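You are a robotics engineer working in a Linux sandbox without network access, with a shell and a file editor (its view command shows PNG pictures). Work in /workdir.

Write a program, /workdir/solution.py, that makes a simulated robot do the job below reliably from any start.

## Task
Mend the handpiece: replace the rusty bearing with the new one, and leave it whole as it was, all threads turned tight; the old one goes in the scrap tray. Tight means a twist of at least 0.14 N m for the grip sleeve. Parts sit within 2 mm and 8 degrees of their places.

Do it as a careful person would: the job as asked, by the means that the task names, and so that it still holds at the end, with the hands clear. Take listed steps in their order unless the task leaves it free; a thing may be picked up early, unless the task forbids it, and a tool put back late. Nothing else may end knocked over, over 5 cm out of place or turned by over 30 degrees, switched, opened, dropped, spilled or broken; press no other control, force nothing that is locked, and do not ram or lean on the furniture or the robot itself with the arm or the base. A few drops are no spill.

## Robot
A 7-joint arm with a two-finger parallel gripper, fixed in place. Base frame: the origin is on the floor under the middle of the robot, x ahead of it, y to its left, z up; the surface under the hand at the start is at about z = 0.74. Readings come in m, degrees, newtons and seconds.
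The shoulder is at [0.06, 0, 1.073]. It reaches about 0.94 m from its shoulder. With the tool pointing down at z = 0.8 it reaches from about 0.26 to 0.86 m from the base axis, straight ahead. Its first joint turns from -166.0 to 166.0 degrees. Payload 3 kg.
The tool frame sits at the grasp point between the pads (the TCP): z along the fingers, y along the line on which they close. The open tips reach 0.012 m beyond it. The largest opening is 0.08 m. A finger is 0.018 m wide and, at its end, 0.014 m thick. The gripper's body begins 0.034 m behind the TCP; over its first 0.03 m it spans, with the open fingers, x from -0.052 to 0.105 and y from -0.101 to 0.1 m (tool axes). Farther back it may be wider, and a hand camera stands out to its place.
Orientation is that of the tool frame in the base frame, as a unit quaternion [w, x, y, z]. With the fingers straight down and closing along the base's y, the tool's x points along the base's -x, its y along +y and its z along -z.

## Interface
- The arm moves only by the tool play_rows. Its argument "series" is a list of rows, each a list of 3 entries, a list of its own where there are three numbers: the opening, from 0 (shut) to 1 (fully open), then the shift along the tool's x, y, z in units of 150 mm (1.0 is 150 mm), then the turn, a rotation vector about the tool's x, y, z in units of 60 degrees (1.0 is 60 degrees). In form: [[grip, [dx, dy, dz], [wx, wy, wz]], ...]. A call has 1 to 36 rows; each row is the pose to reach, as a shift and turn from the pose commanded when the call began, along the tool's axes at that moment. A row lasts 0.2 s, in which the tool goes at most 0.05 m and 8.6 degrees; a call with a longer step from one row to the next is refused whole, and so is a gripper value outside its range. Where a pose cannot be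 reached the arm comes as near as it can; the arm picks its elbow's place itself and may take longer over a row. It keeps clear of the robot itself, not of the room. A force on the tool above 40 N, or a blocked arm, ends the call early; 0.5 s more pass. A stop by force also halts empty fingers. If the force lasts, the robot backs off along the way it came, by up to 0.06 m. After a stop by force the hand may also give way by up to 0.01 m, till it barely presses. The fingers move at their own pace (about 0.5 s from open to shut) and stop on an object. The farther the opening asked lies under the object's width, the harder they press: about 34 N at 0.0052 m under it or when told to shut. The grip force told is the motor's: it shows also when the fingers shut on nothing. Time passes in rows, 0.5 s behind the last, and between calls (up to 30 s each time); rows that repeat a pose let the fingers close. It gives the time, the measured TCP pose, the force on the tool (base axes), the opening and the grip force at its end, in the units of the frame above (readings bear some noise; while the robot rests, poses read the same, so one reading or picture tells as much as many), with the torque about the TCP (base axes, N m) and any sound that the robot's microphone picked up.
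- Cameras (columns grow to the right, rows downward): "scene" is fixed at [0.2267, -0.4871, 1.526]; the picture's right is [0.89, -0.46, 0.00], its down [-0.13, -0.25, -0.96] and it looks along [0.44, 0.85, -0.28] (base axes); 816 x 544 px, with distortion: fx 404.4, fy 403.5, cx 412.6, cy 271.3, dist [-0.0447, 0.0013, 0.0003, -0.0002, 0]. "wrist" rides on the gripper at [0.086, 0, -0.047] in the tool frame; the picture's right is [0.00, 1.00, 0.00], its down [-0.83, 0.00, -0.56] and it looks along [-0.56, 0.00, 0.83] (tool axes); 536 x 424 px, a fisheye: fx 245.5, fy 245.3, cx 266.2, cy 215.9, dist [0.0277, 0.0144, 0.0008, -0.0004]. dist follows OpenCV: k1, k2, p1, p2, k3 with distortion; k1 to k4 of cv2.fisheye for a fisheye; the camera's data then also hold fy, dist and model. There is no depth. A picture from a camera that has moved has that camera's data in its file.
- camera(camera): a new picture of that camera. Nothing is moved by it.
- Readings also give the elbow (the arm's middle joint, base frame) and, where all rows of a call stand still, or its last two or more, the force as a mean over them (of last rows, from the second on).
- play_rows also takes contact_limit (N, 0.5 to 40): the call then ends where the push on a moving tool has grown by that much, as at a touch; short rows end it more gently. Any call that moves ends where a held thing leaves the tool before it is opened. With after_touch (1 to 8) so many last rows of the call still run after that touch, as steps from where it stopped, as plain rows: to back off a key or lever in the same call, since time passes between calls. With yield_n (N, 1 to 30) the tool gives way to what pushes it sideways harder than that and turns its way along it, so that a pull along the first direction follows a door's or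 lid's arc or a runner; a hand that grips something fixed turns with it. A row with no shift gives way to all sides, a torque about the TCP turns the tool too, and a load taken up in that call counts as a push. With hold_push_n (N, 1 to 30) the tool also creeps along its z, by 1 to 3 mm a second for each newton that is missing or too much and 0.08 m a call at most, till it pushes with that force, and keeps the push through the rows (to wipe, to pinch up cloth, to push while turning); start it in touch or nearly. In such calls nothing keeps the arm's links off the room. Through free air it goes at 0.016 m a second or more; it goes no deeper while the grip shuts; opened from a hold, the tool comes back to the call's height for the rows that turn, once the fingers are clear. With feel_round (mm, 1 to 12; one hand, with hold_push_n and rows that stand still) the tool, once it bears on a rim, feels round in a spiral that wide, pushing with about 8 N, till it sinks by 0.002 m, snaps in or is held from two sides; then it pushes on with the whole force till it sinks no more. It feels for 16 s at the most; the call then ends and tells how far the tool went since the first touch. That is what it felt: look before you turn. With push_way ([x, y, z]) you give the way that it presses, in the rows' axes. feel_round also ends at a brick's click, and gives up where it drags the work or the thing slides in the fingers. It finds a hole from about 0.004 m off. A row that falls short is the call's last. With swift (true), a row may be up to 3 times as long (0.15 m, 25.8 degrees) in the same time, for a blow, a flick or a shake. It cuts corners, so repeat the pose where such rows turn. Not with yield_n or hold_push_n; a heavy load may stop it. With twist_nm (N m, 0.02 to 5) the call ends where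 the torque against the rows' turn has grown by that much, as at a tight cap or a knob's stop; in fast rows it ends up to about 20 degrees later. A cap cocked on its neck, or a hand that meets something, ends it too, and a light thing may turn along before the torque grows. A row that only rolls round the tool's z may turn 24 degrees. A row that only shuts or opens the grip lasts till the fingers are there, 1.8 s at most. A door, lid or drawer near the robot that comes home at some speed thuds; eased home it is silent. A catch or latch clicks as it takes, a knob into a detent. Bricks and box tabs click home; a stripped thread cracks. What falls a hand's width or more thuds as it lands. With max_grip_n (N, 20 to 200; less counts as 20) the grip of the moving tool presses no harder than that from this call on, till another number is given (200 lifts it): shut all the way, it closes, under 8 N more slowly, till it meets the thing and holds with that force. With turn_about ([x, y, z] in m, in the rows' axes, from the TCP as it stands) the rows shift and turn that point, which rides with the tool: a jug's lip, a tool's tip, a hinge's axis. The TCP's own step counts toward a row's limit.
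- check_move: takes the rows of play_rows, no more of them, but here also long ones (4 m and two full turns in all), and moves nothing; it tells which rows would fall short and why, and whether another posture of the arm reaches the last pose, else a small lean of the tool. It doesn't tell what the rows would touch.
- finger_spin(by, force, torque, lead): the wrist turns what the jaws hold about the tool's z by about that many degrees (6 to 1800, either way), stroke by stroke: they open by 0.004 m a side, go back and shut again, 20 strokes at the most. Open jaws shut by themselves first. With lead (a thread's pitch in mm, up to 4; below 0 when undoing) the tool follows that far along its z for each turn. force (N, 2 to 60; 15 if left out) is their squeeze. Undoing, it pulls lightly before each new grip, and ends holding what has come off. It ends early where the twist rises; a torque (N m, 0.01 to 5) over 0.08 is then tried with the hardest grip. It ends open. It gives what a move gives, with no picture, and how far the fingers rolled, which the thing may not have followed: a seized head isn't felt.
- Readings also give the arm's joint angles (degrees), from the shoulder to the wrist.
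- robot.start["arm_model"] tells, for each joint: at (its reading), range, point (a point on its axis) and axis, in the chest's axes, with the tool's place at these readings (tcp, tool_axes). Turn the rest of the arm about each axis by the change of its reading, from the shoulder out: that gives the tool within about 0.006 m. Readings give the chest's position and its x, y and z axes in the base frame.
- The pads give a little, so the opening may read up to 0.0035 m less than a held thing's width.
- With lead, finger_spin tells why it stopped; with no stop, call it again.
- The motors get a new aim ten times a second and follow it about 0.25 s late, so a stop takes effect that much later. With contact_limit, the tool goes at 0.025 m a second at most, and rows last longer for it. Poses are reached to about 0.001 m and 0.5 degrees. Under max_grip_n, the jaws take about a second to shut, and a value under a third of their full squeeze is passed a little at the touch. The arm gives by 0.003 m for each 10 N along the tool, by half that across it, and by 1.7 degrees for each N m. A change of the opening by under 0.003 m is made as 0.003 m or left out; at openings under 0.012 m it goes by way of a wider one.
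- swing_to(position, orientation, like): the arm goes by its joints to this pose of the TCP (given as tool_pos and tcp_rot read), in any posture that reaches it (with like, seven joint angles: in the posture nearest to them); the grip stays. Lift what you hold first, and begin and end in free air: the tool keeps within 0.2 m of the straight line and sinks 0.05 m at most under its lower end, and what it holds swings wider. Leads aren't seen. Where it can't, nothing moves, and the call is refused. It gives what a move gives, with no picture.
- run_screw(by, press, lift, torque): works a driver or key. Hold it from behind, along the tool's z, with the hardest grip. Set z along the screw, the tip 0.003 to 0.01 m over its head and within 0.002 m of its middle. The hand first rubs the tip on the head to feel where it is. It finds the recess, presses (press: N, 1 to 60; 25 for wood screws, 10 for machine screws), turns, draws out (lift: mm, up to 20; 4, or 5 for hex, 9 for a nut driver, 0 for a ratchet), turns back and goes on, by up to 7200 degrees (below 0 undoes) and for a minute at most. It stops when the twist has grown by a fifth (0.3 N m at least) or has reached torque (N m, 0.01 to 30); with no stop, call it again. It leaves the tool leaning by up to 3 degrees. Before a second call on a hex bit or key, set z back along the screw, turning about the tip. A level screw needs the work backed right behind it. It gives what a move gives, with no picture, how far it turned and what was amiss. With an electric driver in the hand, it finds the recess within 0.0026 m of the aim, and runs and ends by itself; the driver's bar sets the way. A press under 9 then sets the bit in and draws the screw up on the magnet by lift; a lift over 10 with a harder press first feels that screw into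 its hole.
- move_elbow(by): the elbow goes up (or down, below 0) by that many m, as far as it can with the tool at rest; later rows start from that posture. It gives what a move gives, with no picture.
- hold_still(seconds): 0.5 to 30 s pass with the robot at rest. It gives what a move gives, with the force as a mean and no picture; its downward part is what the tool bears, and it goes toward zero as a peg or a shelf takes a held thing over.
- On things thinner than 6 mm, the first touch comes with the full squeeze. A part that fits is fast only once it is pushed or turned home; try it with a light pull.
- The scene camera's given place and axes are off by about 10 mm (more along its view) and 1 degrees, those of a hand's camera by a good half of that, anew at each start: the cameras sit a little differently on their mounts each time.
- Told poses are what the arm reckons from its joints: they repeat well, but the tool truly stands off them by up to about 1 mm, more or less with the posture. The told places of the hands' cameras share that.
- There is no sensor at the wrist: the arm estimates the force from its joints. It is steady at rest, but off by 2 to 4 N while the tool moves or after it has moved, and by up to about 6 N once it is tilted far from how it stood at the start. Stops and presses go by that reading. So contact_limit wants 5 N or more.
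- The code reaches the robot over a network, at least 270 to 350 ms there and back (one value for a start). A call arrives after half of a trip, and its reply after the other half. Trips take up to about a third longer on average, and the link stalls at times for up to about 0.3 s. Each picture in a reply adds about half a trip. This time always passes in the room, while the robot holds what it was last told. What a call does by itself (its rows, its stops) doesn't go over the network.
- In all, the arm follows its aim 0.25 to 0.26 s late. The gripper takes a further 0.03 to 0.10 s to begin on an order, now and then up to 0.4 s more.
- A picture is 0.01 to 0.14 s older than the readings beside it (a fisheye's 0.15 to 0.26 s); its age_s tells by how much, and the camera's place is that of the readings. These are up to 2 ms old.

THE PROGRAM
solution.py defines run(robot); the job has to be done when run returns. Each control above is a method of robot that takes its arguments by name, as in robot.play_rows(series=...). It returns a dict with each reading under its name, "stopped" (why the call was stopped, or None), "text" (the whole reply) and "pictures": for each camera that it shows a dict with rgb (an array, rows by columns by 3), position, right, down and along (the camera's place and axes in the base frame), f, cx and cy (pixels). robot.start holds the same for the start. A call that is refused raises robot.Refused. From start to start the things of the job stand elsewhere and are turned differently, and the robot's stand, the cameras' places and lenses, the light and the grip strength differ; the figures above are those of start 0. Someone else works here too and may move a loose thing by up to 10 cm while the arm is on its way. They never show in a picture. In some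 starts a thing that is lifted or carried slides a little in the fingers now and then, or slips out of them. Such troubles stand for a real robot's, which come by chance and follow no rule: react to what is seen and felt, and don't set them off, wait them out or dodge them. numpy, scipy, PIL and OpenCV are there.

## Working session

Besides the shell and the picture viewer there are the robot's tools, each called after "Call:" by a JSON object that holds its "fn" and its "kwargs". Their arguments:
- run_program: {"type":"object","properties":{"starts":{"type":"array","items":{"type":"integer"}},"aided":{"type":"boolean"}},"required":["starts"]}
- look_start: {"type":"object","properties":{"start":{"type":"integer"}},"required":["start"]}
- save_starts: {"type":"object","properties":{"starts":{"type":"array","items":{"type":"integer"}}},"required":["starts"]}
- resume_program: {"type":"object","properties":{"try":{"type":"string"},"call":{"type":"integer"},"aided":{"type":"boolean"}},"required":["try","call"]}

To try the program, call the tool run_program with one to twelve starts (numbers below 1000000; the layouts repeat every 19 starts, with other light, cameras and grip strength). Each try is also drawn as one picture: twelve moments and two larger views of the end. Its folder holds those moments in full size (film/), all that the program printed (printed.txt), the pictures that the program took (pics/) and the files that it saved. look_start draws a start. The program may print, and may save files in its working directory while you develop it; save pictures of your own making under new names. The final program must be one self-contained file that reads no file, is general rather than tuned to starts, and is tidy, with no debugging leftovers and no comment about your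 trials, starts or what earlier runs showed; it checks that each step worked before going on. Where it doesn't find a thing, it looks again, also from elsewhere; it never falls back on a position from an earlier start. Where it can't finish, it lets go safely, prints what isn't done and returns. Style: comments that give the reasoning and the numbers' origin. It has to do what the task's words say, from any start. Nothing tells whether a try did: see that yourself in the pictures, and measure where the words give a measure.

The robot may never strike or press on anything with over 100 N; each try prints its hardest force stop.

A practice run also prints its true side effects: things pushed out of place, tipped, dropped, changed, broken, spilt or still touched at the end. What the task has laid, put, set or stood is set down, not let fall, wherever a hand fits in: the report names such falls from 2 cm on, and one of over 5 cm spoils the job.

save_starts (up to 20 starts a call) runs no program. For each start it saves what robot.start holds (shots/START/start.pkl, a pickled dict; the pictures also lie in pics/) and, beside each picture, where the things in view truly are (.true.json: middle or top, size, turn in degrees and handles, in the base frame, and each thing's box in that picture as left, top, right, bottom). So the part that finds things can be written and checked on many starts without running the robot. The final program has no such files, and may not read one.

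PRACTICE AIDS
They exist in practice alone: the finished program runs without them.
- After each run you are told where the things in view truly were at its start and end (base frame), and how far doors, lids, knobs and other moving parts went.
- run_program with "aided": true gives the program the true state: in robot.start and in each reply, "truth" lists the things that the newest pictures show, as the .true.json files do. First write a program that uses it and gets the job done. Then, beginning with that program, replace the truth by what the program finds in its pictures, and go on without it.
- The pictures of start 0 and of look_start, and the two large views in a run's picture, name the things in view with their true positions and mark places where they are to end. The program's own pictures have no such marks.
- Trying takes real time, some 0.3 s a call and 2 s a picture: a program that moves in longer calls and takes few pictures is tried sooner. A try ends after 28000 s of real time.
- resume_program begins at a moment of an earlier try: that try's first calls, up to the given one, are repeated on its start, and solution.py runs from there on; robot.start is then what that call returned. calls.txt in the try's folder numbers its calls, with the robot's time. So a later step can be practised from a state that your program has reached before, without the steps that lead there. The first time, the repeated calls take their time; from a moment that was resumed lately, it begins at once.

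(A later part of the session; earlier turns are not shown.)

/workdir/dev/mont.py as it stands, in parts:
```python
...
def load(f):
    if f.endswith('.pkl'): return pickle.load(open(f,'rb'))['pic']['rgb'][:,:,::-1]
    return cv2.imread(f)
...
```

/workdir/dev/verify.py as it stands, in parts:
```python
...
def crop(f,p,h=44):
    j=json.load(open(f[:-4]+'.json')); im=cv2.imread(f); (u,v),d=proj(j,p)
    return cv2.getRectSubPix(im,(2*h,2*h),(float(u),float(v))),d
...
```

View /tmp/m.png

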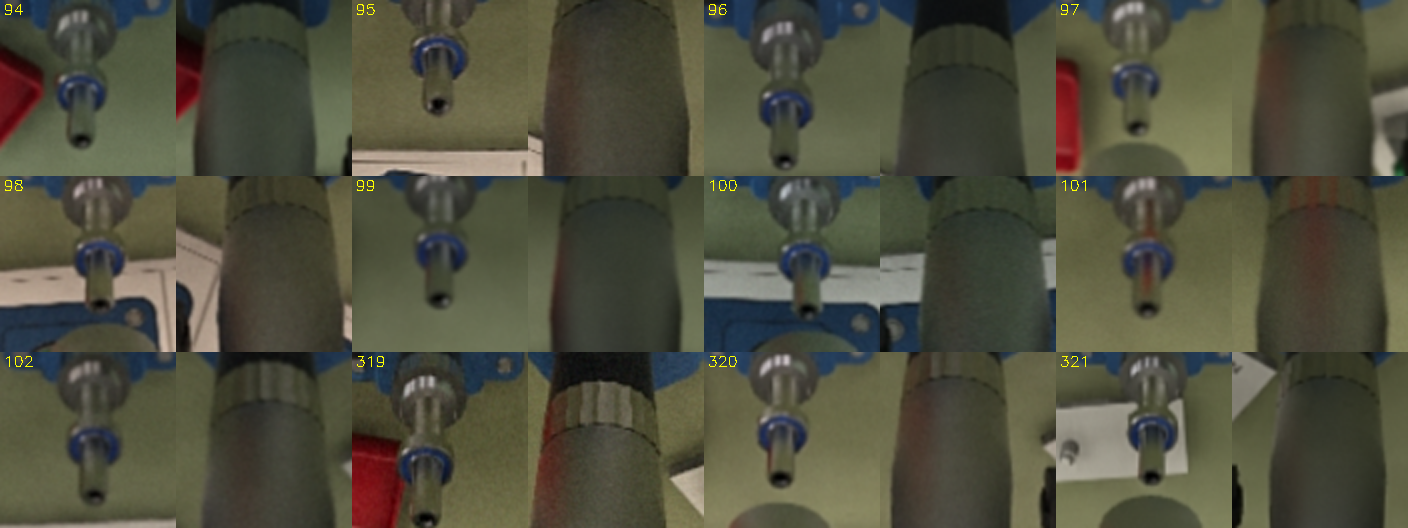

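Call:
{"fn": "run_program", "kwargs": {"starts": [322,323,324,325,326,327,329,330,331,332,333,334]}}

```text
start 322: the program ran to its end; ended at 445 s after 160 calls; force stops 0; side effects: none; picture: runs/073_start322/film.png
truly, at the start (base frame, m): grip sleeve middle [0.43, 0.642, 0.853], turned -45.0 degrees; rubber polisher middle [0.43, 0.642, 0.892], turned -45.0 degrees; scrap tray top [0.542, 0.63, 0.744], turned -81.0 degrees
truly, at the end (base frame, m): grip sleeve middle [0.43, 0.642, 0.854], turned -3.0 degrees; rubber polisher middle [0.43, 0.642, 0.892], turned -45.0 degrees; rusty bearing middle [0.544, 0.631, 0.747], turned 95.0 degrees; scrap tray top [0.542, 0.63, 0.744], turned -81.0 degrees; scrap tray middle [0.542, 0.63, 0.751], turned -81.0 degrees; bearing holder middle [0.487, 0.499, 0.753], turned -17.0 degrees; parts board middle [0.317, 0.755, 0.754], turned -45.0 degrees; leaflet middle [0.686, 0.813, 0.873], turned -34.0 degrees
The handpiece is mended.

start 323: the program ran to its end; ended at 423 s after 151 calls; force stops 0; side effects: none; picture: runs/073_start323/film.png
truly, at the start (base frame, m): new bearing middle [0.417, 0.454, 0.765], turned -42.0 degrees; grip sleeve middle [0.359, 0.571, 0.853], turned -45.0 degrees; rubber polisher middle [0.359, 0.571, 0.892], turned -45.0 degrees; scrap tray top [0.52, 0.527, 0.744], turned -49.0 degrees; parts board middle [0.246, 0.684, 0.754], turned -45.0 degrees
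truly, at the end (base frame, m): grip sleeve middle [0.359, 0.571, 0.853], turned 140.0 degrees; rubber polisher middle [0.359, 0.571, 0.892], turned -46.0 degrees; rusty bearing middle [0.519, 0.527, 0.747], turned -45.0 degrees; scrap tray top [0.52, 0.527, 0.744], turned -49.0 degrees; leaflet middle [0.539, 0.733, 0.873], turned -45.0 degrees; bearing holder middle [0.435, 0.438, 0.753], turned -42.0 degrees; parts board middle [0.246, 0.684, 0.754], turned -45.0 degrees; scrap tray middle [0.52, 0.527, 0.751], turned -49.0 degrees
The handpiece is mended.

start 324: the program ran to its end; ended at 436 s after 153 calls; force stops 0; side effects: none; picture: runs/073_start324/film.png
truly, at the start (base frame, m): new bearing middle [0.541, 0.376, 0.765], turned -38.0 degrees; grip sleeve middle [0.43, 0.501, 0.853], turned -45.0 degrees; rubber polisher middle [0.43, 0.501, 0.892], turned -45.0 degrees; scrap tray top [0.634, 0.432, 0.744], turned -43.0 degrees
truly, at the end (base frame, m): grip sleeve middle [0.43, 0.501, 0.853], turned 119.0 degrees; rubber polisher middle [0.43, 0.5, 0.892], turned -45.0 degrees; rusty bearing middle [0.632, 0.431, 0.747], turned -45.0 degrees; scrap tray top [0.634, 0.432, 0.744], turned -43.0 degrees; parts board middle [0.317, 0.614, 0.754], turned -45.0 degrees; leaflet middle [0.602, 0.688, 0.873], turned -44.0 degrees; bearing holder middle [0.56, 0.362, 0.753], turned -38.0 degrees; scrap tray middle [0.634, 0.432, 0.751], turned -43.0 degrees
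The handpiece is mended.

start 325: the program ran to its end; ended at 430 s after 155 calls; force stops 0; side effects: none; picture: runs/073_start325/film.png
truly, at the start (base frame, m): new bearing middle [0.76, -0.107, 0.765], turned -85.0 degrees; grip sleeve middle [0.808, 0.05, 0.853], turned -90.0 degrees; rubber polisher middle [0.808, 0.05, 0.892], turned -90.0 degrees; scrap tray top [0.91, -0.041, 0.744], turned -94.0 degrees
truly, at the end (base frame, m): grip sleeve middle [0.808, 0.05, 0.853], turned 90.0 degrees; rubber polisher middle [0.808, 0.05, 0.892], turned -90.0 degrees; rusty bearing middle [0.905, -0.041, 0.747], turned 81.0 degrees; scrap tray top [0.91, -0.041, 0.744], turned -94.0 degrees; scrap tray middle [0.91, -0.041, 0.751], turned -94.0 degrees; parts board middle [0.808, 0.21, 0.754], turned -90.0 degrees; bearing holder middle [0.762, -0.131, 0.753], turned -85.0 degrees; leaflet middle [1.114, -0.007, 0.873], turned -83.0 degrees
The handpiece is mended.

start 326: the program ran to its end; ended at 434 s after 152 calls; force stops 0; side effects: none; picture: runs/073_start326/film.png
truly, at the start (base frame, m): grip sleeve middle [0.395, 0.607, 0.853], turned -45.0 degrees; rubber polisher middle [0.395, 0.607, 0.892], turned -45.0 degrees; scrap tray top [0.591, 0.547, 0.744], turned -55.0 degrees
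truly, at the end (base frame, m): grip sleeve middle [0.395, 0.607, 0.853], turned 119.0 degrees; rubber polisher middle [0.395, 0.607, 0.892], turned -45.0 degrees; rusty bearing middle [0.591, 0.549, 0.747], turned -27.0 degrees; scrap tray top [0.591, 0.547, 0.744], turned -55.0 degrees; leaflet middle [0.437, 0.81, 0.873], turned -41.0 degrees; parts board middle [0.281, 0.72, 0.754], turned -45.0 degrees; bearing holder middle [0.491, 0.446, 0.753], turned -19.0 degrees; scrap tray middle [0.591, 0.547, 0.751], turned -55.0 degrees
The handpiece is mended.

start 327: the program ran to its end; ended at 434 s after 158 calls; force stops 0; side effects: none; picture: runs/073_start327/film.png
truly, at the start (base frame, m): new bearing middle [0.485, 0.548, 0.765], turned -40.0 degrees; grip sleeve middle [0.395, 0.677, 0.853], turned -45.0 degrees; rubber polisher middle [0.395, 0.677, 0.892], turned -45.0 degrees; scrap tray top [0.543, 0.665, 0.744], turned 32.0 degrees; bearing holder middle [0.504, 0.532, 0.753], turned -40.0 degrees
truly, at the end (base frame, m): grip sleeve middle [0.395, 0.677, 0.853], turned 2.0 degrees; rubber polisher middle [0.395, 0.677, 0.892], turned -45.0 degrees; rusty bearing middle [0.537, 0.657, 0.747], turned -39.0 degrees; scrap tray top [0.543, 0.665, 0.744], turned 32.0 degrees; scrap tray middle [0.543, 0.665, 0.751], turned 32.0 degrees; parts board middle [0.281, 0.791, 0.754], turned -45.0 degrees; bearing holder middle [0.504, 0.532, 0.753], turned -40.0 degrees; leaflet middle [0.655, 0.866, 0.873], turned -43.0 degrees
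The handpiece is mended.

start 329: the program ran to its end; ended at 421 s after 151 calls; force stops 0; side effects: none; picture: runs/073_start329/film.png
truly, at the start (base frame, m): new bearing middle [0.648, 0.501, 0.765], turned -44.0 degrees; grip sleeve middle [0.501, 0.571, 0.853], turned -45.0 degrees; rubber polisher middle [0.501, 0.571, 0.892], turned -45.0 degrees; scrap tray top [0.406, 0.474, 0.744], turned -129.0 degrees
truly, at the end (base frame, m): grip sleeve middle [0.501, 0.571, 0.853], turned 150.0 degrees; rubber polisher middle [0.501, 0.572, 0.892], turned -45.0 degrees; rusty bearing middle [0.407, 0.476, 0.747], turned -135.0 degrees; scrap tray top [0.406, 0.474, 0.744], turned -129.0 degrees; scrap tray middle [0.406, 0.474, 0.751], turned -129.0 degrees; parts board middle [0.388, 0.685, 0.754], turned -45.0 degrees; bearing holder middle [0.665, 0.486, 0.753], turned -45.0 degrees; leaflet middle [0.767, 0.755, 0.873], turned -57.0 degrees
The handpiece is mended.

start 330: the program ran to its end; ended at 412 s after 151 calls; force stops 0; side effects: none; picture: runs/073_start330/film.png
truly, at the start (base frame, m): new bearing middle [0.51, -0.038, 0.765], turned -62.0 degrees; grip sleeve middle [0.608, 0.0, 0.853], turned -90.0 degrees; rubber polisher middle [0.608, 0.0, 0.892], turned -90.0 degrees; scrap tray top [0.635, -0.171, 0.744], turned -87.0 degrees; bearing holder middle [0.521, -0.059, 0.753], turned -62.0 degrees
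truly, at the end (base frame, m): grip sleeve middle [0.608, 0.0, 0.854], turned 91.0 degrees; rubber polisher middle [0.608, 0.0, 0.892], turned -90.0 degrees; rusty bearing middle [0.635, -0.171, 0.747], turned -90.0 degrees; scrap tray top [0.635, -0.171, 0.744], turned -87.0 degrees; bearing holder middle [0.521, -0.059, 0.753], turned -62.0 degrees; parts board middle [0.608, 0.16, 0.754], turned -90.0 degrees; leaflet middle [0.857, -0.086, 0.873], turned -87.0 degrees; scrap tray middle [0.635, -0.171, 0.751], turned -87.0 degrees
The handpiece is mended.

start 331: the program ran to its end; ended at 412 s after 151 calls; force stops 0; side effects: none; picture: runs/073_start331/film.png
truly, at the start (base frame, m): new bearing middle [0.537, 0.455, 0.765], turned -53.0 degrees; grip sleeve middle [0.43, 0.571, 0.853], turned -45.0 degrees; rubber polisher middle [0.43, 0.571, 0.892], turned -45.0 degrees; scrap tray top [0.597, 0.523, 0.744], turned -45.0 degrees
truly, at the end (base frame, m): grip sleeve middle [0.43, 0.571, 0.853], turned 146.0 degrees; rubber polisher middle [0.43, 0.571, 0.892], turned -45.0 degrees; rusty bearing middle [0.597, 0.522, 0.747], turned -45.0 degrees; scrap tray top [0.597, 0.523, 0.744], turned -45.0 degrees; parts board middle [0.317, 0.685, 0.754], turned -45.0 degrees; scrap tray middle [0.597, 0.523, 0.751], turned -45.0 degrees; bearing holder middle [0.551, 0.435, 0.753], turned -53.0 degrees; leaflet middle [0.626, 0.804, 0.873], turned -59.0 degrees
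The handpiece is mended.

start 332: the program ran to its end; ended at 430 s after 151 calls; force stops 0; side effects: none; picture: runs/073_start332/film.png
truly, at the start (base frame, m): new bearing middle [0.559, 0.43, 0.765], turned -68.0 degrees; grip sleeve middle [0.465, 0.536, 0.853], turned -45.0 degrees; rubber polisher middle [0.465, 0.536, 0.892], turned -45.0 degrees; scrap tray top [0.66, 0.462, 0.744], turned -45.0 degrees; parts board middle [0.352, 0.649, 0.754], turned -45.0 degrees; bearing holder middle [0.568, 0.408, 0.753], turned -68.0 degrees
truly, at the end (base frame, m): grip sleeve middle [0.465, 0.536, 0.854], turned 144.0 degrees; rubber polisher middle [0.465, 0.536, 0.892], turned -45.0 degrees; rusty bearing middle [0.658, 0.461, 0.747], turned -45.0 degrees; scrap tray top [0.66, 0.462, 0.744], turned -45.0 degrees; parts board middle [0.352, 0.649, 0.754], turned -45.0 degrees; bearing holder middle [0.568, 0.408, 0.753], turned -68.0 degrees; scrap tray middle [0.66, 0.462, 0.751], turned -45.0 degrees; leaflet middle [0.647, 0.777, 0.873], turned -60.0 degrees
The handpiece is mended.

start 333: the program ran to its end; ended at 425 s after 151 calls; force stops 0; side effects: none; picture: runs/073_start333/film.png
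truly, at the start (base frame, m): grip sleeve middle [0.465, 0.607, 0.853], turned -45.0 degrees; rubber polisher middle [0.465, 0.607, 0.892], turned -45.0 degrees; scrap tray top [0.642, 0.556, 0.744], turned -40.0 degrees
truly, at the end (base frame, m): grip sleeve middle [0.465, 0.607, 0.853], turned 137.0 degrees; rubber polisher middle [0.465, 0.606, 0.892], turned -45.0 degrees; rusty bearing middle [0.64, 0.556, 0.747], turned -25.0 degrees; scrap tray top [0.642, 0.556, 0.744], turned -40.0 degrees; bearing holder middle [0.552, 0.506, 0.753], turned -39.0 degrees; parts board middle [0.353, 0.72, 0.754], turned -44.0 degrees; scrap tray middle [0.642, 0.556, 0.751], turned -40.0 degrees; leaflet middle [0.69, 0.793, 0.873], turned -33.0 degrees
The handpiece is mended.

start 334: the program ran to its end; ended at 436 s after 151 calls; force stops 0; side effects: none; picture: runs/073_start334/film.png
truly, at the start (base frame, m): new bearing middle [0.633, 0.531, 0.765], turned -8.0 degrees; grip sleeve middle [0.465, 0.607, 0.853], turned -45.0 degrees; rubber polisher middle [0.465, 0.607, 0.892], turned -45.0 degrees; scrap tray top [0.38, 0.452, 0.744], turned -48.0 degrees
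truly, at the end (base frame, m): grip sleeve middle [0.465, 0.607, 0.853], turned 136.0 degrees; rubber polisher middle [0.465, 0.607, 0.892], turned -45.0 degrees; rusty bearing middle [0.379, 0.452, 0.747], turned -45.0 degrees; scrap tray top [0.38, 0.452, 0.744], turned -48.0 degrees; parts board middle [0.352, 0.72, 0.754], turned -45.0 degrees; scrap tray middle [0.38, 0.452, 0.751], turned -48.0 degrees; bearing holder middle [0.655, 0.529, 0.753], turned -10.0 degrees; leaflet middle [0.711, 0.767, 0.873], turned -40.0 degrees
The handpiece is mended.
```

Call:
{"fn": "run_program", "kwargs": {"starts": [335,336,337,338,339,340,341,342,343,344,345,346]}}

```text
start 335: the program ran to its end; ended at 420 s after 151 calls; force stops 0; side effects: none; picture: runs/074_start335/film.png
truly, at the start (base frame, m): new bearing middle [0.499, 0.486, 0.765], turned -67.0 degrees; grip sleeve middle [0.43, 0.571, 0.853], turned -45.0 degrees; rubber polisher middle [0.43, 0.571, 0.892], turned -45.0 degrees; scrap tray top [0.65, 0.488, 0.744], turned -53.0 degrees; bearing holder middle [0.509, 0.464, 0.753], turned -67.0 degrees
truly, at the end (base frame, m): grip sleeve middle [0.43, 0.571, 0.853], turned 134.0 degrees; rubber polisher middle [0.429, 0.572, 0.892], turned -44.0 degrees; rusty bearing middle [0.649, 0.489, 0.747], turned -55.0 degrees; scrap tray top [0.65, 0.488, 0.744], turned -53.0 degrees; bearing holder middle [0.509, 0.464, 0.753], turned -67.0 degrees; parts board middle [0.316, 0.684, 0.754], turned -45.0 degrees; leaflet middle [0.612, 0.788, 0.873], turned -43.0 degrees; scrap tray middle [0.65, 0.488, 0.751], turned -53.0 degrees
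The handpiece is mended.

start 336: the program ran to its end; ended at 429 s after 153 calls; force stops 0; side effects: none; picture: runs/074_start336/film.png
truly, at the start (base frame, m): new bearing middle [0.562, -0.079, 0.765], turned -74.0 degrees; grip sleeve middle [0.608, 0.0, 0.853], turned -90.0 degrees; rubber polisher middle [0.608, 0.0, 0.892], turned -90.0 degrees; scrap tray top [0.705, -0.028, 0.744], turned -105.0 degrees; bearing holder middle [0.569, -0.102, 0.753], turned -74.0 degrees
truly, at the end (base frame, m): grip sleeve middle [0.608, 0.0, 0.853], turned 100.0 degrees; rubber polisher middle [0.608, 0.0, 0.892], turned -90.0 degrees; rusty bearing middle [0.707, -0.028, 0.747], turned 37.0 degrees; scrap tray top [0.705, -0.028, 0.744], turned -105.0 degrees; scrap tray middle [0.705, -0.028, 0.751], turned -105.0 degrees; bearing holder middle [0.568, -0.102, 0.753], turned -73.0 degrees; parts board middle [0.608, 0.16, 0.754], turned -90.0 degrees; leaflet middle [0.926, -0.051, 0.873], turned -94.0 degrees
The handpiece is mended.

start 337: the program ran to its end; ended at 425 s after 152 calls; force stops 0; side effects: none; picture: runs/074_start337/film.png
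truly, at the start (base frame, m): new bearing middle [0.569, 0.406, 0.765], turned -68.0 degrees; grip sleeve middle [0.501, 0.501, 0.853], turned -45.0 degrees; rubber polisher middle [0.501, 0.501, 0.892], turned -45.0 degrees; scrap tray top [0.695, 0.426, 0.744], turned -45.0 degrees
truly, at the end (base frame, m): grip sleeve middle [0.501, 0.501, 0.853], turned 136.0 degrees; rubber polisher middle [0.501, 0.5, 0.892], turned -45.0 degrees; rusty bearing middle [0.694, 0.424, 0.747], turned -45.0 degrees; scrap tray top [0.695, 0.426, 0.744], turned -45.0 degrees; bearing holder middle [0.578, 0.384, 0.753], turned -68.0 degrees; parts board middle [0.388, 0.614, 0.754], turned -44.0 degrees; leaflet middle [0.717, 0.633, 0.873], turned -44.0 degrees; scrap tray middle [0.695, 0.426, 0.751], turned -45.0 degrees
The handpiece is mended.

start 338: the program ran to its end; ended at 510 s after 191 calls; force stops 0; side effects: none; picture: runs/074_start338/film.png
truly, at the start (base frame, m): new bearing middle [0.452, 0.451, 0.765], turned -30.0 degrees; grip sleeve middle [0.465, 0.536, 0.853], turned -45.0 degrees; rubber polisher middle [0.465, 0.536, 0.892], turned -45.0 degrees; scrap tray top [0.589, 0.556, 0.744], turned -57.0 degrees
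truly, at the end (base frame, m): grip sleeve middle [0.465, 0.536, 0.853], turned 142.0 degrees; rubber polisher middle [0.465, 0.537, 0.892], turned -45.0 degrees; rusty bearing middle [0.588, 0.555, 0.747], turned -35.0 degrees; scrap tray top [0.589, 0.556, 0.744], turned -57.0 degrees; bearing holder middle [0.473, 0.44, 0.753], turned -30.0 degrees; scrap tray middle [0.589, 0.556, 0.751], turned -57.0 degrees; parts board middle [0.352, 0.649, 0.754], turned -45.0 degrees; leaflet middle [0.749, 0.723, 0.873], turned -39.0 degrees
new bearing: the new bearing slipped out of the fingers
The handpiece is mended.

start 339: the program ran to its end; ended at 421 s after 154 calls; force stops 0; side effects: none; picture: runs/074_start339/film.png
truly, at the start (base frame, m): new bearing middle [0.53, 0.475, 0.765], turned -38.0 degrees; grip sleeve middle [0.501, 0.571, 0.853], turned -45.0 degrees; rubber polisher middle [0.501, 0.571, 0.892], turned -45.0 degrees; scrap tray top [0.631, 0.532, 0.744], turned -55.0 degrees
truly, at the end (base frame, m): grip sleeve middle [0.501, 0.571, 0.853], turned 134.0 degrees; rubber polisher middle [0.501, 0.571, 0.892], turned -45.0 degrees; rusty bearing middle [0.63, 0.532, 0.747], turned -65.0 degrees; scrap tray top [0.631, 0.532, 0.744], turned -55.0 degrees; bearing holder middle [0.549, 0.46, 0.753], turned -38.0 degrees; scrap tray middle [0.631, 0.532, 0.751], turned -55.0 degrees; parts board middle [0.388, 0.685, 0.754], turned -45.0 degrees; leaflet middle [0.663, 0.802, 0.873], turned -42.0 degrees
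The handpiece is mended.

start 340: the program ran to its end; ended at 429 s after 153 calls; force stops 0; side effects: none; picture: runs/074_start340/film.png
truly, at the start (base frame, m): new bearing middle [0.457, 0.591, 0.765], turned -40.0 degrees; grip sleeve middle [0.395, 0.536, 0.853], turned -45.0 degrees; rubber polisher middle [0.395, 0.536, 0.892], turned -45.0 degrees; scrap tray top [0.602, 0.443, 0.744], turned -63.0 degrees
truly, at the end (base frame, m): grip sleeve middle [0.395, 0.536, 0.853], turned 140.0 degrees; rubber polisher middle [0.395, 0.536, 0.892], turned -45.0 degrees; rusty bearing middle [0.601, 0.443, 0.747], turned -65.0 degrees; scrap tray top [0.602, 0.443, 0.744], turned -63.0 degrees; bearing holder middle [0.476, 0.574, 0.753], turned -38.0 degrees; parts board middle [0.281, 0.649, 0.754], turned -45.0 degrees; scrap tray middle [0.602, 0.443, 0.751], turned -63.0 degrees; leaflet middle [0.645, 0.747, 0.873], turned -37.0 degrees
The handpiece is mended.

start 341: the program ran to its end; ended at 448 s after 166 calls; force stops 0; side effects: none; picture: runs/074_start341/film.png
truly, at the start (base frame, m): grip sleeve middle [0.43, 0.642, 0.853], turned -45.0 degrees; rubber polisher middle [0.43, 0.642, 0.892], turned -45.0 degrees; scrap tray top [0.542, 0.63, 0.744], turned -81.0 degrees
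truly, at the end (base frame, m): grip sleeve middle [0.43, 0.642, 0.853], turned -14.0 degrees; rubber polisher middle [0.43, 0.642, 0.892], turned -45.0 degrees; rusty bearing middle [0.544, 0.63, 0.747], turned 95.0 degrees; scrap tray top [0.542, 0.63, 0.744], turned -81.0 degrees; scrap tray middle [0.542, 0.63, 0.751], turned -81.0 degrees; bearing holder middle [0.487, 0.499, 0.753], turned -17.0 degrees; parts board middle [0.317, 0.756, 0.754], turned -45.0 degrees; leaflet middle [0.686, 0.813, 0.873], turned -34.0 degrees
The handpiece is mended.

start 342: the program ran to its end; ended at 596 s after 201 calls; force stops 0; side effects: none; picture: runs/074_start342/film.png
truly, at the start (base frame, m): new bearing middle [0.417, 0.454, 0.765], turned -42.0 degrees; grip sleeve middle [0.359, 0.571, 0.853], turned -45.0 degrees; rubber polisher middle [0.359, 0.571, 0.892], turned -45.0 degrees; scrap tray top [0.52, 0.527, 0.744], turned -49.0 degrees; bearing holder middle [0.435, 0.438, 0.753], turned -42.0 degrees
truly, at the end (base frame, m): grip sleeve middle [0.359, 0.571, 0.853], turned 153.0 degrees; rubber polisher middle [0.36, 0.571, 0.892], turned -45.0 degrees; rusty bearing middle [0.519, 0.527, 0.747], turned -45.0 degrees; scrap tray top [0.52, 0.527, 0.744], turned -49.0 degrees; leaflet middle [0.539, 0.733, 0.873], turned -45.0 degrees; bearing holder middle [0.435, 0.438, 0.753], turned -42.0 degrees; parts board middle [0.246, 0.685, 0.754], turned -45.0 degrees; scrap tray middle [0.52, 0.527, 0.751], turned -49.0 degrees
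grip sleeve: the grip sleeve slipped out of the fingers
The handpiece is mended.

start 343: the program ran to its end; ended at 441 s after 151 calls; force stops 0; side effects: none; picture: runs/074_start343/film.png
truly, at the start (base frame, m): new bearing middle [0.541, 0.376, 0.765], turned -38.0 degrees; grip sleeve middle [0.43, 0.501, 0.853], turned -45.0 degrees; rubber polisher middle [0.43, 0.501, 0.892], turned -45.0 degrees; scrap tray top [0.634, 0.432, 0.744], turned -43.0 degrees
truly, at the end (base frame, m): grip sleeve middle [0.43, 0.501, 0.853], turned 137.0 degrees; rubber polisher middle [0.43, 0.501, 0.892], turned -45.0 degrees; rusty bearing middle [0.633, 0.432, 0.747], turned -46.0 degrees; scrap tray top [0.634, 0.432, 0.744], turned -43.0 degrees; parts board middle [0.317, 0.614, 0.754], turned -44.0 degrees; leaflet middle [0.602, 0.688, 0.873], turned -44.0 degrees; bearing holder middle [0.56, 0.362, 0.753], turned -38.0 degrees; scrap tray middle [0.634, 0.432, 0.751], turned -43.0 degrees
The handpiece is mended.

start 344: the program ran to its end; ended at 431 s after 153 calls; force stops 0; side effects: none; picture: runs/074_start344/film.png
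truly, at the start (base frame, m): new bearing middle [0.76, -0.107, 0.765], turned -85.0 degrees; grip sleeve middle [0.808, 0.05, 0.853], turned -90.0 degrees; rubber polisher middle [0.808, 0.05, 0.892], turned -90.0 degrees; scrap tray top [0.91, -0.041, 0.744], turned -94.0 degrees
truly, at the end (base frame, m): grip sleeve middle [0.808, 0.05, 0.853], turned 97.0 degrees; rubber polisher middle [0.808, 0.05, 0.892], turned -90.0 degrees; rusty bearing middle [0.902, -0.04, 0.747], turned 80.0 degrees; scrap tray top [0.91, -0.041, 0.744], turned -94.0 degrees; scrap tray middle [0.91, -0.041, 0.751], turned -94.0 degrees; parts board middle [0.808, 0.21, 0.754], turned -90.0 degrees; bearing holder middle [0.762, -0.131, 0.753], turned -85.0 degrees; leaflet middle [1.114, -0.007, 0.873], turned -83.0 degrees
The handpiece is mended.

start 345: the program ran to its end; ended at 422 s after 151 calls; force stops 0; side effects: none; picture: runs/074_start345/film.png
truly, at the start (base frame, m): new bearing middle [0.468, 0.454, 0.765], turned -19.0 degrees; grip sleeve middle [0.395, 0.607, 0.853], turned -45.0 degrees; rubber polisher middle [0.395, 0.607, 0.892], turned -45.0 degrees; scrap tray top [0.591, 0.547, 0.744], turned -55.0 degrees; bearing holder middle [0.491, 0.446, 0.753], turned -19.0 degrees
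truly, at the end (base frame, m): grip sleeve middle [0.395, 0.607, 0.853], turned 119.0 degrees; rubber polisher middle [0.395, 0.607, 0.892], turned -45.0 degrees; rusty bearing middle [0.591, 0.547, 0.747], turned -5.0 degrees; scrap tray top [0.591, 0.547, 0.744], turned -55.0 degrees; leaflet middle [0.437, 0.81, 0.873], turned -41.0 degrees; parts board middle [0.282, 0.72, 0.754], turned -45.0 degrees; bearing holder middle [0.491, 0.446, 0.753], turned -20.0 degrees; scrap tray middle [0.591, 0.547, 0.751], turned -55.0 degrees
The handpiece is mended.

start 346: the program ran to its end; ended at 446 s after 163 calls; force stops 0; side effects: none; picture: runs/074_start346/film.png
truly, at the start (base frame, m): new bearing middle [0.485, 0.548, 0.765], turned -40.0 degrees; grip sleeve middle [0.395, 0.677, 0.853], turned -45.0 degrees; rubber polisher middle [0.395, 0.677, 0.892], turned -45.0 degrees; scrap tray top [0.543, 0.665, 0.744], turned 32.0 degrees
truly, at the end (base frame, m): grip sleeve middle [0.395, 0.677, 0.853], turned -11.0 degrees; rubber polisher middle [0.395, 0.678, 0.892], turned -45.0 degrees; rusty bearing middle [0.537, 0.656, 0.747], turned -65.0 degrees; scrap tray top [0.543, 0.665, 0.744], turned 32.0 degrees; scrap tray middle [0.543, 0.665, 0.751], turned 32.0 degrees; parts board middle [0.281, 0.79, 0.754], turned -45.0 degrees; bearing holder middle [0.504, 0.532, 0.753], turned -40.0 degrees; leaflet middle [0.655, 0.866, 0.873], turned -43.0 degrees
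The handpiece is mended.
```

```bash
cd /workdir && cmp solution.py dev/final_071.py && cmp solution.py runs/074_start346/solution.py && cmp solution.py runs/071_start82/solution.py && echo "same file" && python3 -m pyflakes solution.py; grep -n "^import\|^from\|open(\|truth\|pickle" solution.py
python3 dev/verify.py 073 '{"322":[0.43,0.642],"323":[0.359,0.571],"324":[0.43,0.501],"325":[0.808,0.05],"326":[0.395,0.607],"327":[0.395,0.677],"329":[0.501,0.571],"330":[0.608,0],"331":[0.43,0.571],"332":[0.465,0.536],"333":[0.465,0.607],"334":[0.465,0.607]}' && cp /tmp/m.png /tmp/m73.png
python3 dev/verify.py 074 '{"335":[0.43,0.571],"336":[0.608,0],"337":[0.501,0.501],"338":[0.465,0.536],"339":[0.501,0.571],"340":[0.395,0.536],"341":[0.43,0.642],"342":[0.359,0.571],"343":[0.43,0.501],"344":[0.808,0.05],"345":[0.395,0.607],"346":[0.395,0.677]}' && python3 -c "
import cv2,numpy as np
cv2.imwrite('/tmp/both.png',np.vstack([cv2.imread('/tmp/m73.png'),cv2.imread('/tmp/m.png')]))"
cat runs/07[1-4]_start*/printed.txt | sort | uniq -c
```

```text
same file
11:from collections import namedtuple
12:from contextlib import suppress
13:from itertools import product
15:import cv2
16:import numpy as np
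17:from scipy.optimize import least_squares
18:from scipy.spatial.transform import Rotation
     48 The handpiece is mended.
      3 grip sleeve: the grip sleeve slipped out of the fingers
      2 new bearing: the new bearing slipped out of the fingers
python3.13: No module named pyflakes
```

```bash
cd /workdir && python3 - <<'E'
import ast,symtable,builtins
src=open('solution.py').read(); top=symtable.symtable(src,'s','exec'); tree=ast.parse(src)
defined={s.get_name() for s in top.get_symbols() if s.is_assigned() or s.is_imported() or s.is_namespace()}
used=set()
def walk(t):
    for s in t.get_symbols():
        if s.is_referenced() and (t is top or s.is_global()): used.add(s.get_name())
    for c in t.get_children(): walk(c)
walk(top)
print('undefined globals:',sorted(used-defined-set(dir(builtins))))
loads={n.id for n in ast.walk(tree) if isinstance(n,ast.Name) and isinstance(n.ctx,ast.Load)}
print('unused globals:',sorted(defined-loads))
attrs={n.attr for n in ast.walk(tree) if isinstance(n,ast.Attribute)}
meths={f.name for c in tree.body if isinstance(c,ast.ClassDef) for f in c.body if isinstance(f,ast.FunctionDef)}
print('unused methods:',sorted(m for m in meths-attrs if not m.startswith('__')))
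stored={n.attr for n in ast.walk(tree) if isinstance(n,ast.Attribute) and isinstance(n.ctx,ast.Store)}
own={n.attr for n in ast.walk(tree) if isinstance(n,ast.Attribute) and (getattr(n.value,'id',None) in('self','arm','view','repair') or getattr(n.value,'attr',None)=='arm')}
print('unknown attributes:',sorted(own-meths-stored))
E
```

```text
undefined globals: []
unused globals: ['run']
unused methods: []
unknown attributes: []
```

View /tmp/both.png

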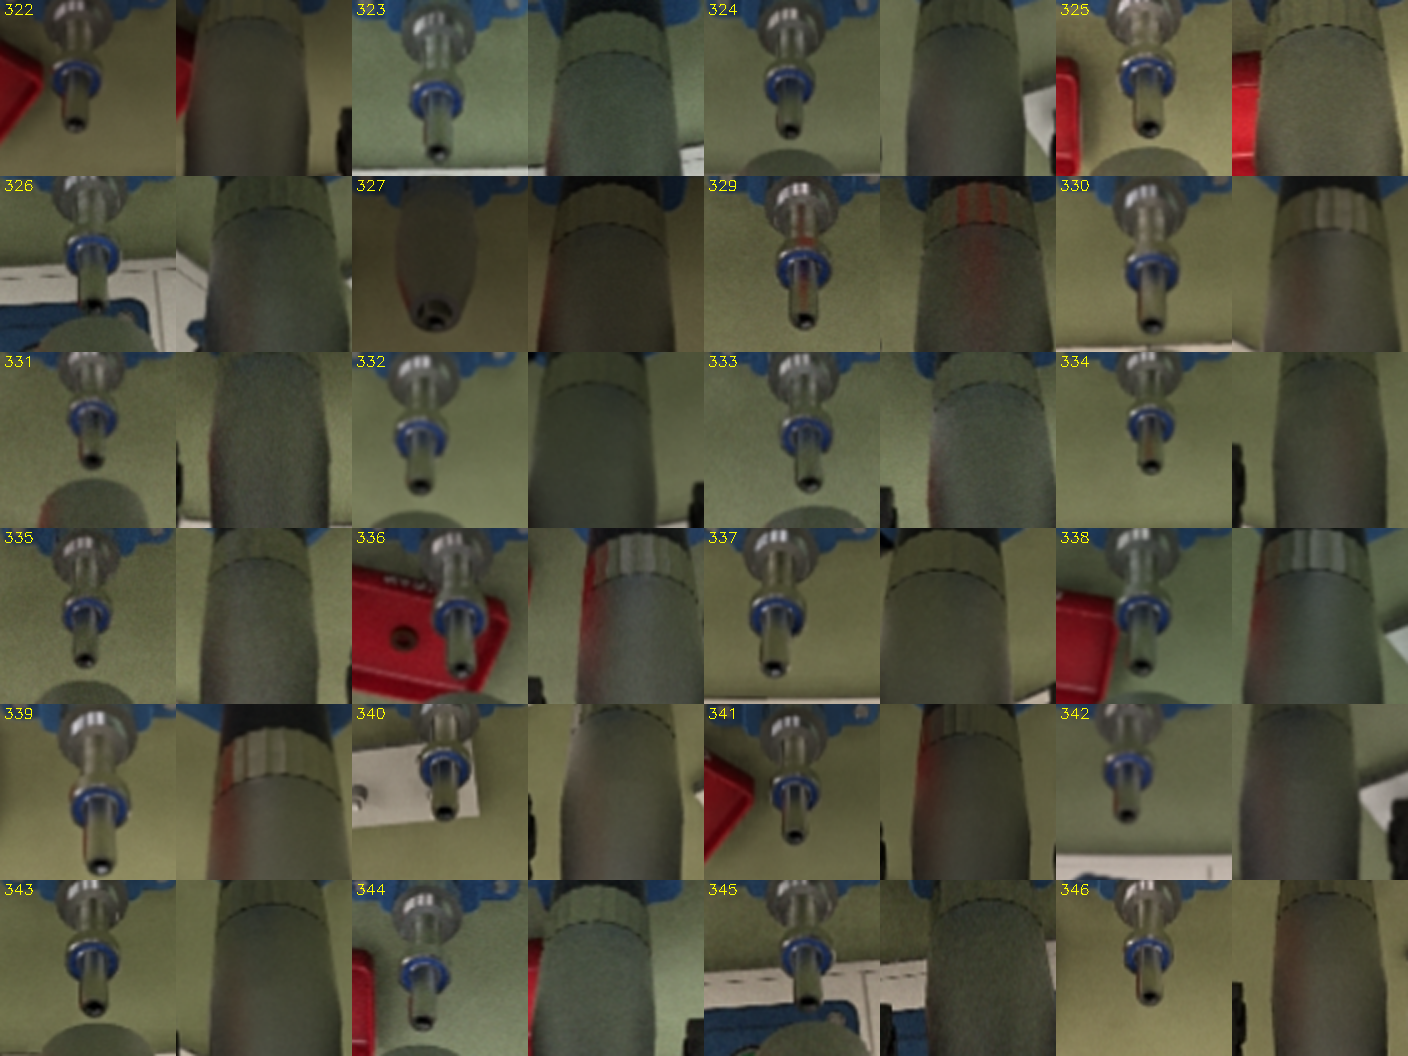

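```bash
cd /workdir && python3 - <<'E'
import glob,json,cv2,numpy as np
exec(open('dev/verify.py').read().split("homes=")[0])
h=[0.395,0.677]; t=[]
for f in sorted(glob.glob('runs/073_start327/pics/*_wrist.png')):
    p=np.array(json.load(open(f[:-4]+'.json'))['position'])
    if np.hypot(*(p[:2]-h))<0.11 and 0.95<p[2]<1.01 and int(f.split('/')[-1][:3])>20:
        c=cv2.convertScaleAbs(cv2.resize(crop(f,[*h,0.864])[0],None,fx=2,fy=2,interpolation=cv2.INTER_CUBIC),alpha=1.8)
        cv2.putText(c,f.split('/')[-1][:3],(3,14),0,0.5,(0,255,255),1); t.append(c)
while len(t)%6: t.append(0*t[0])
cv2.imwrite('/tmp/m.png',np.vstack([np.hstack(t[i:i+6]) for i in range(0,len(t),6)]))
E
```

```text
(no output)
```

View /tmp/m.png

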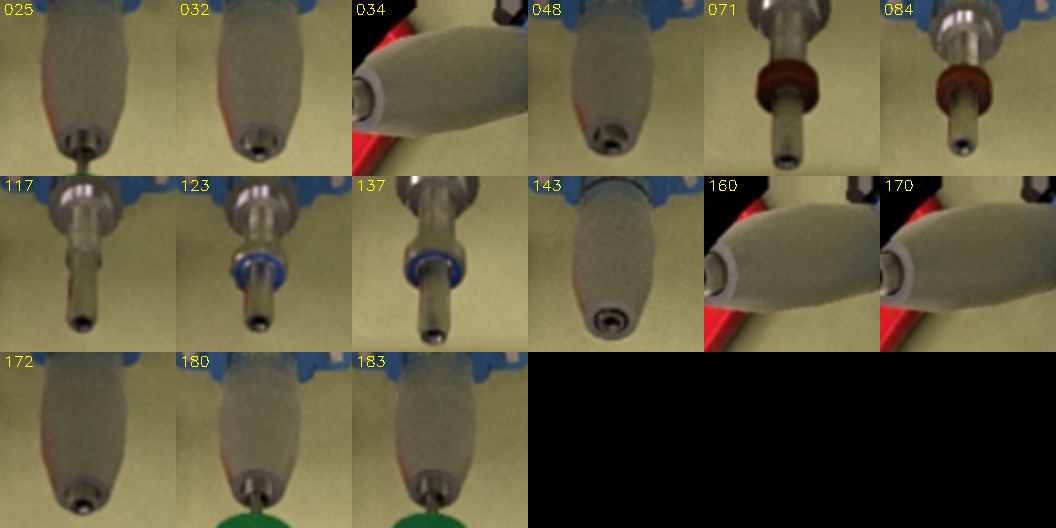

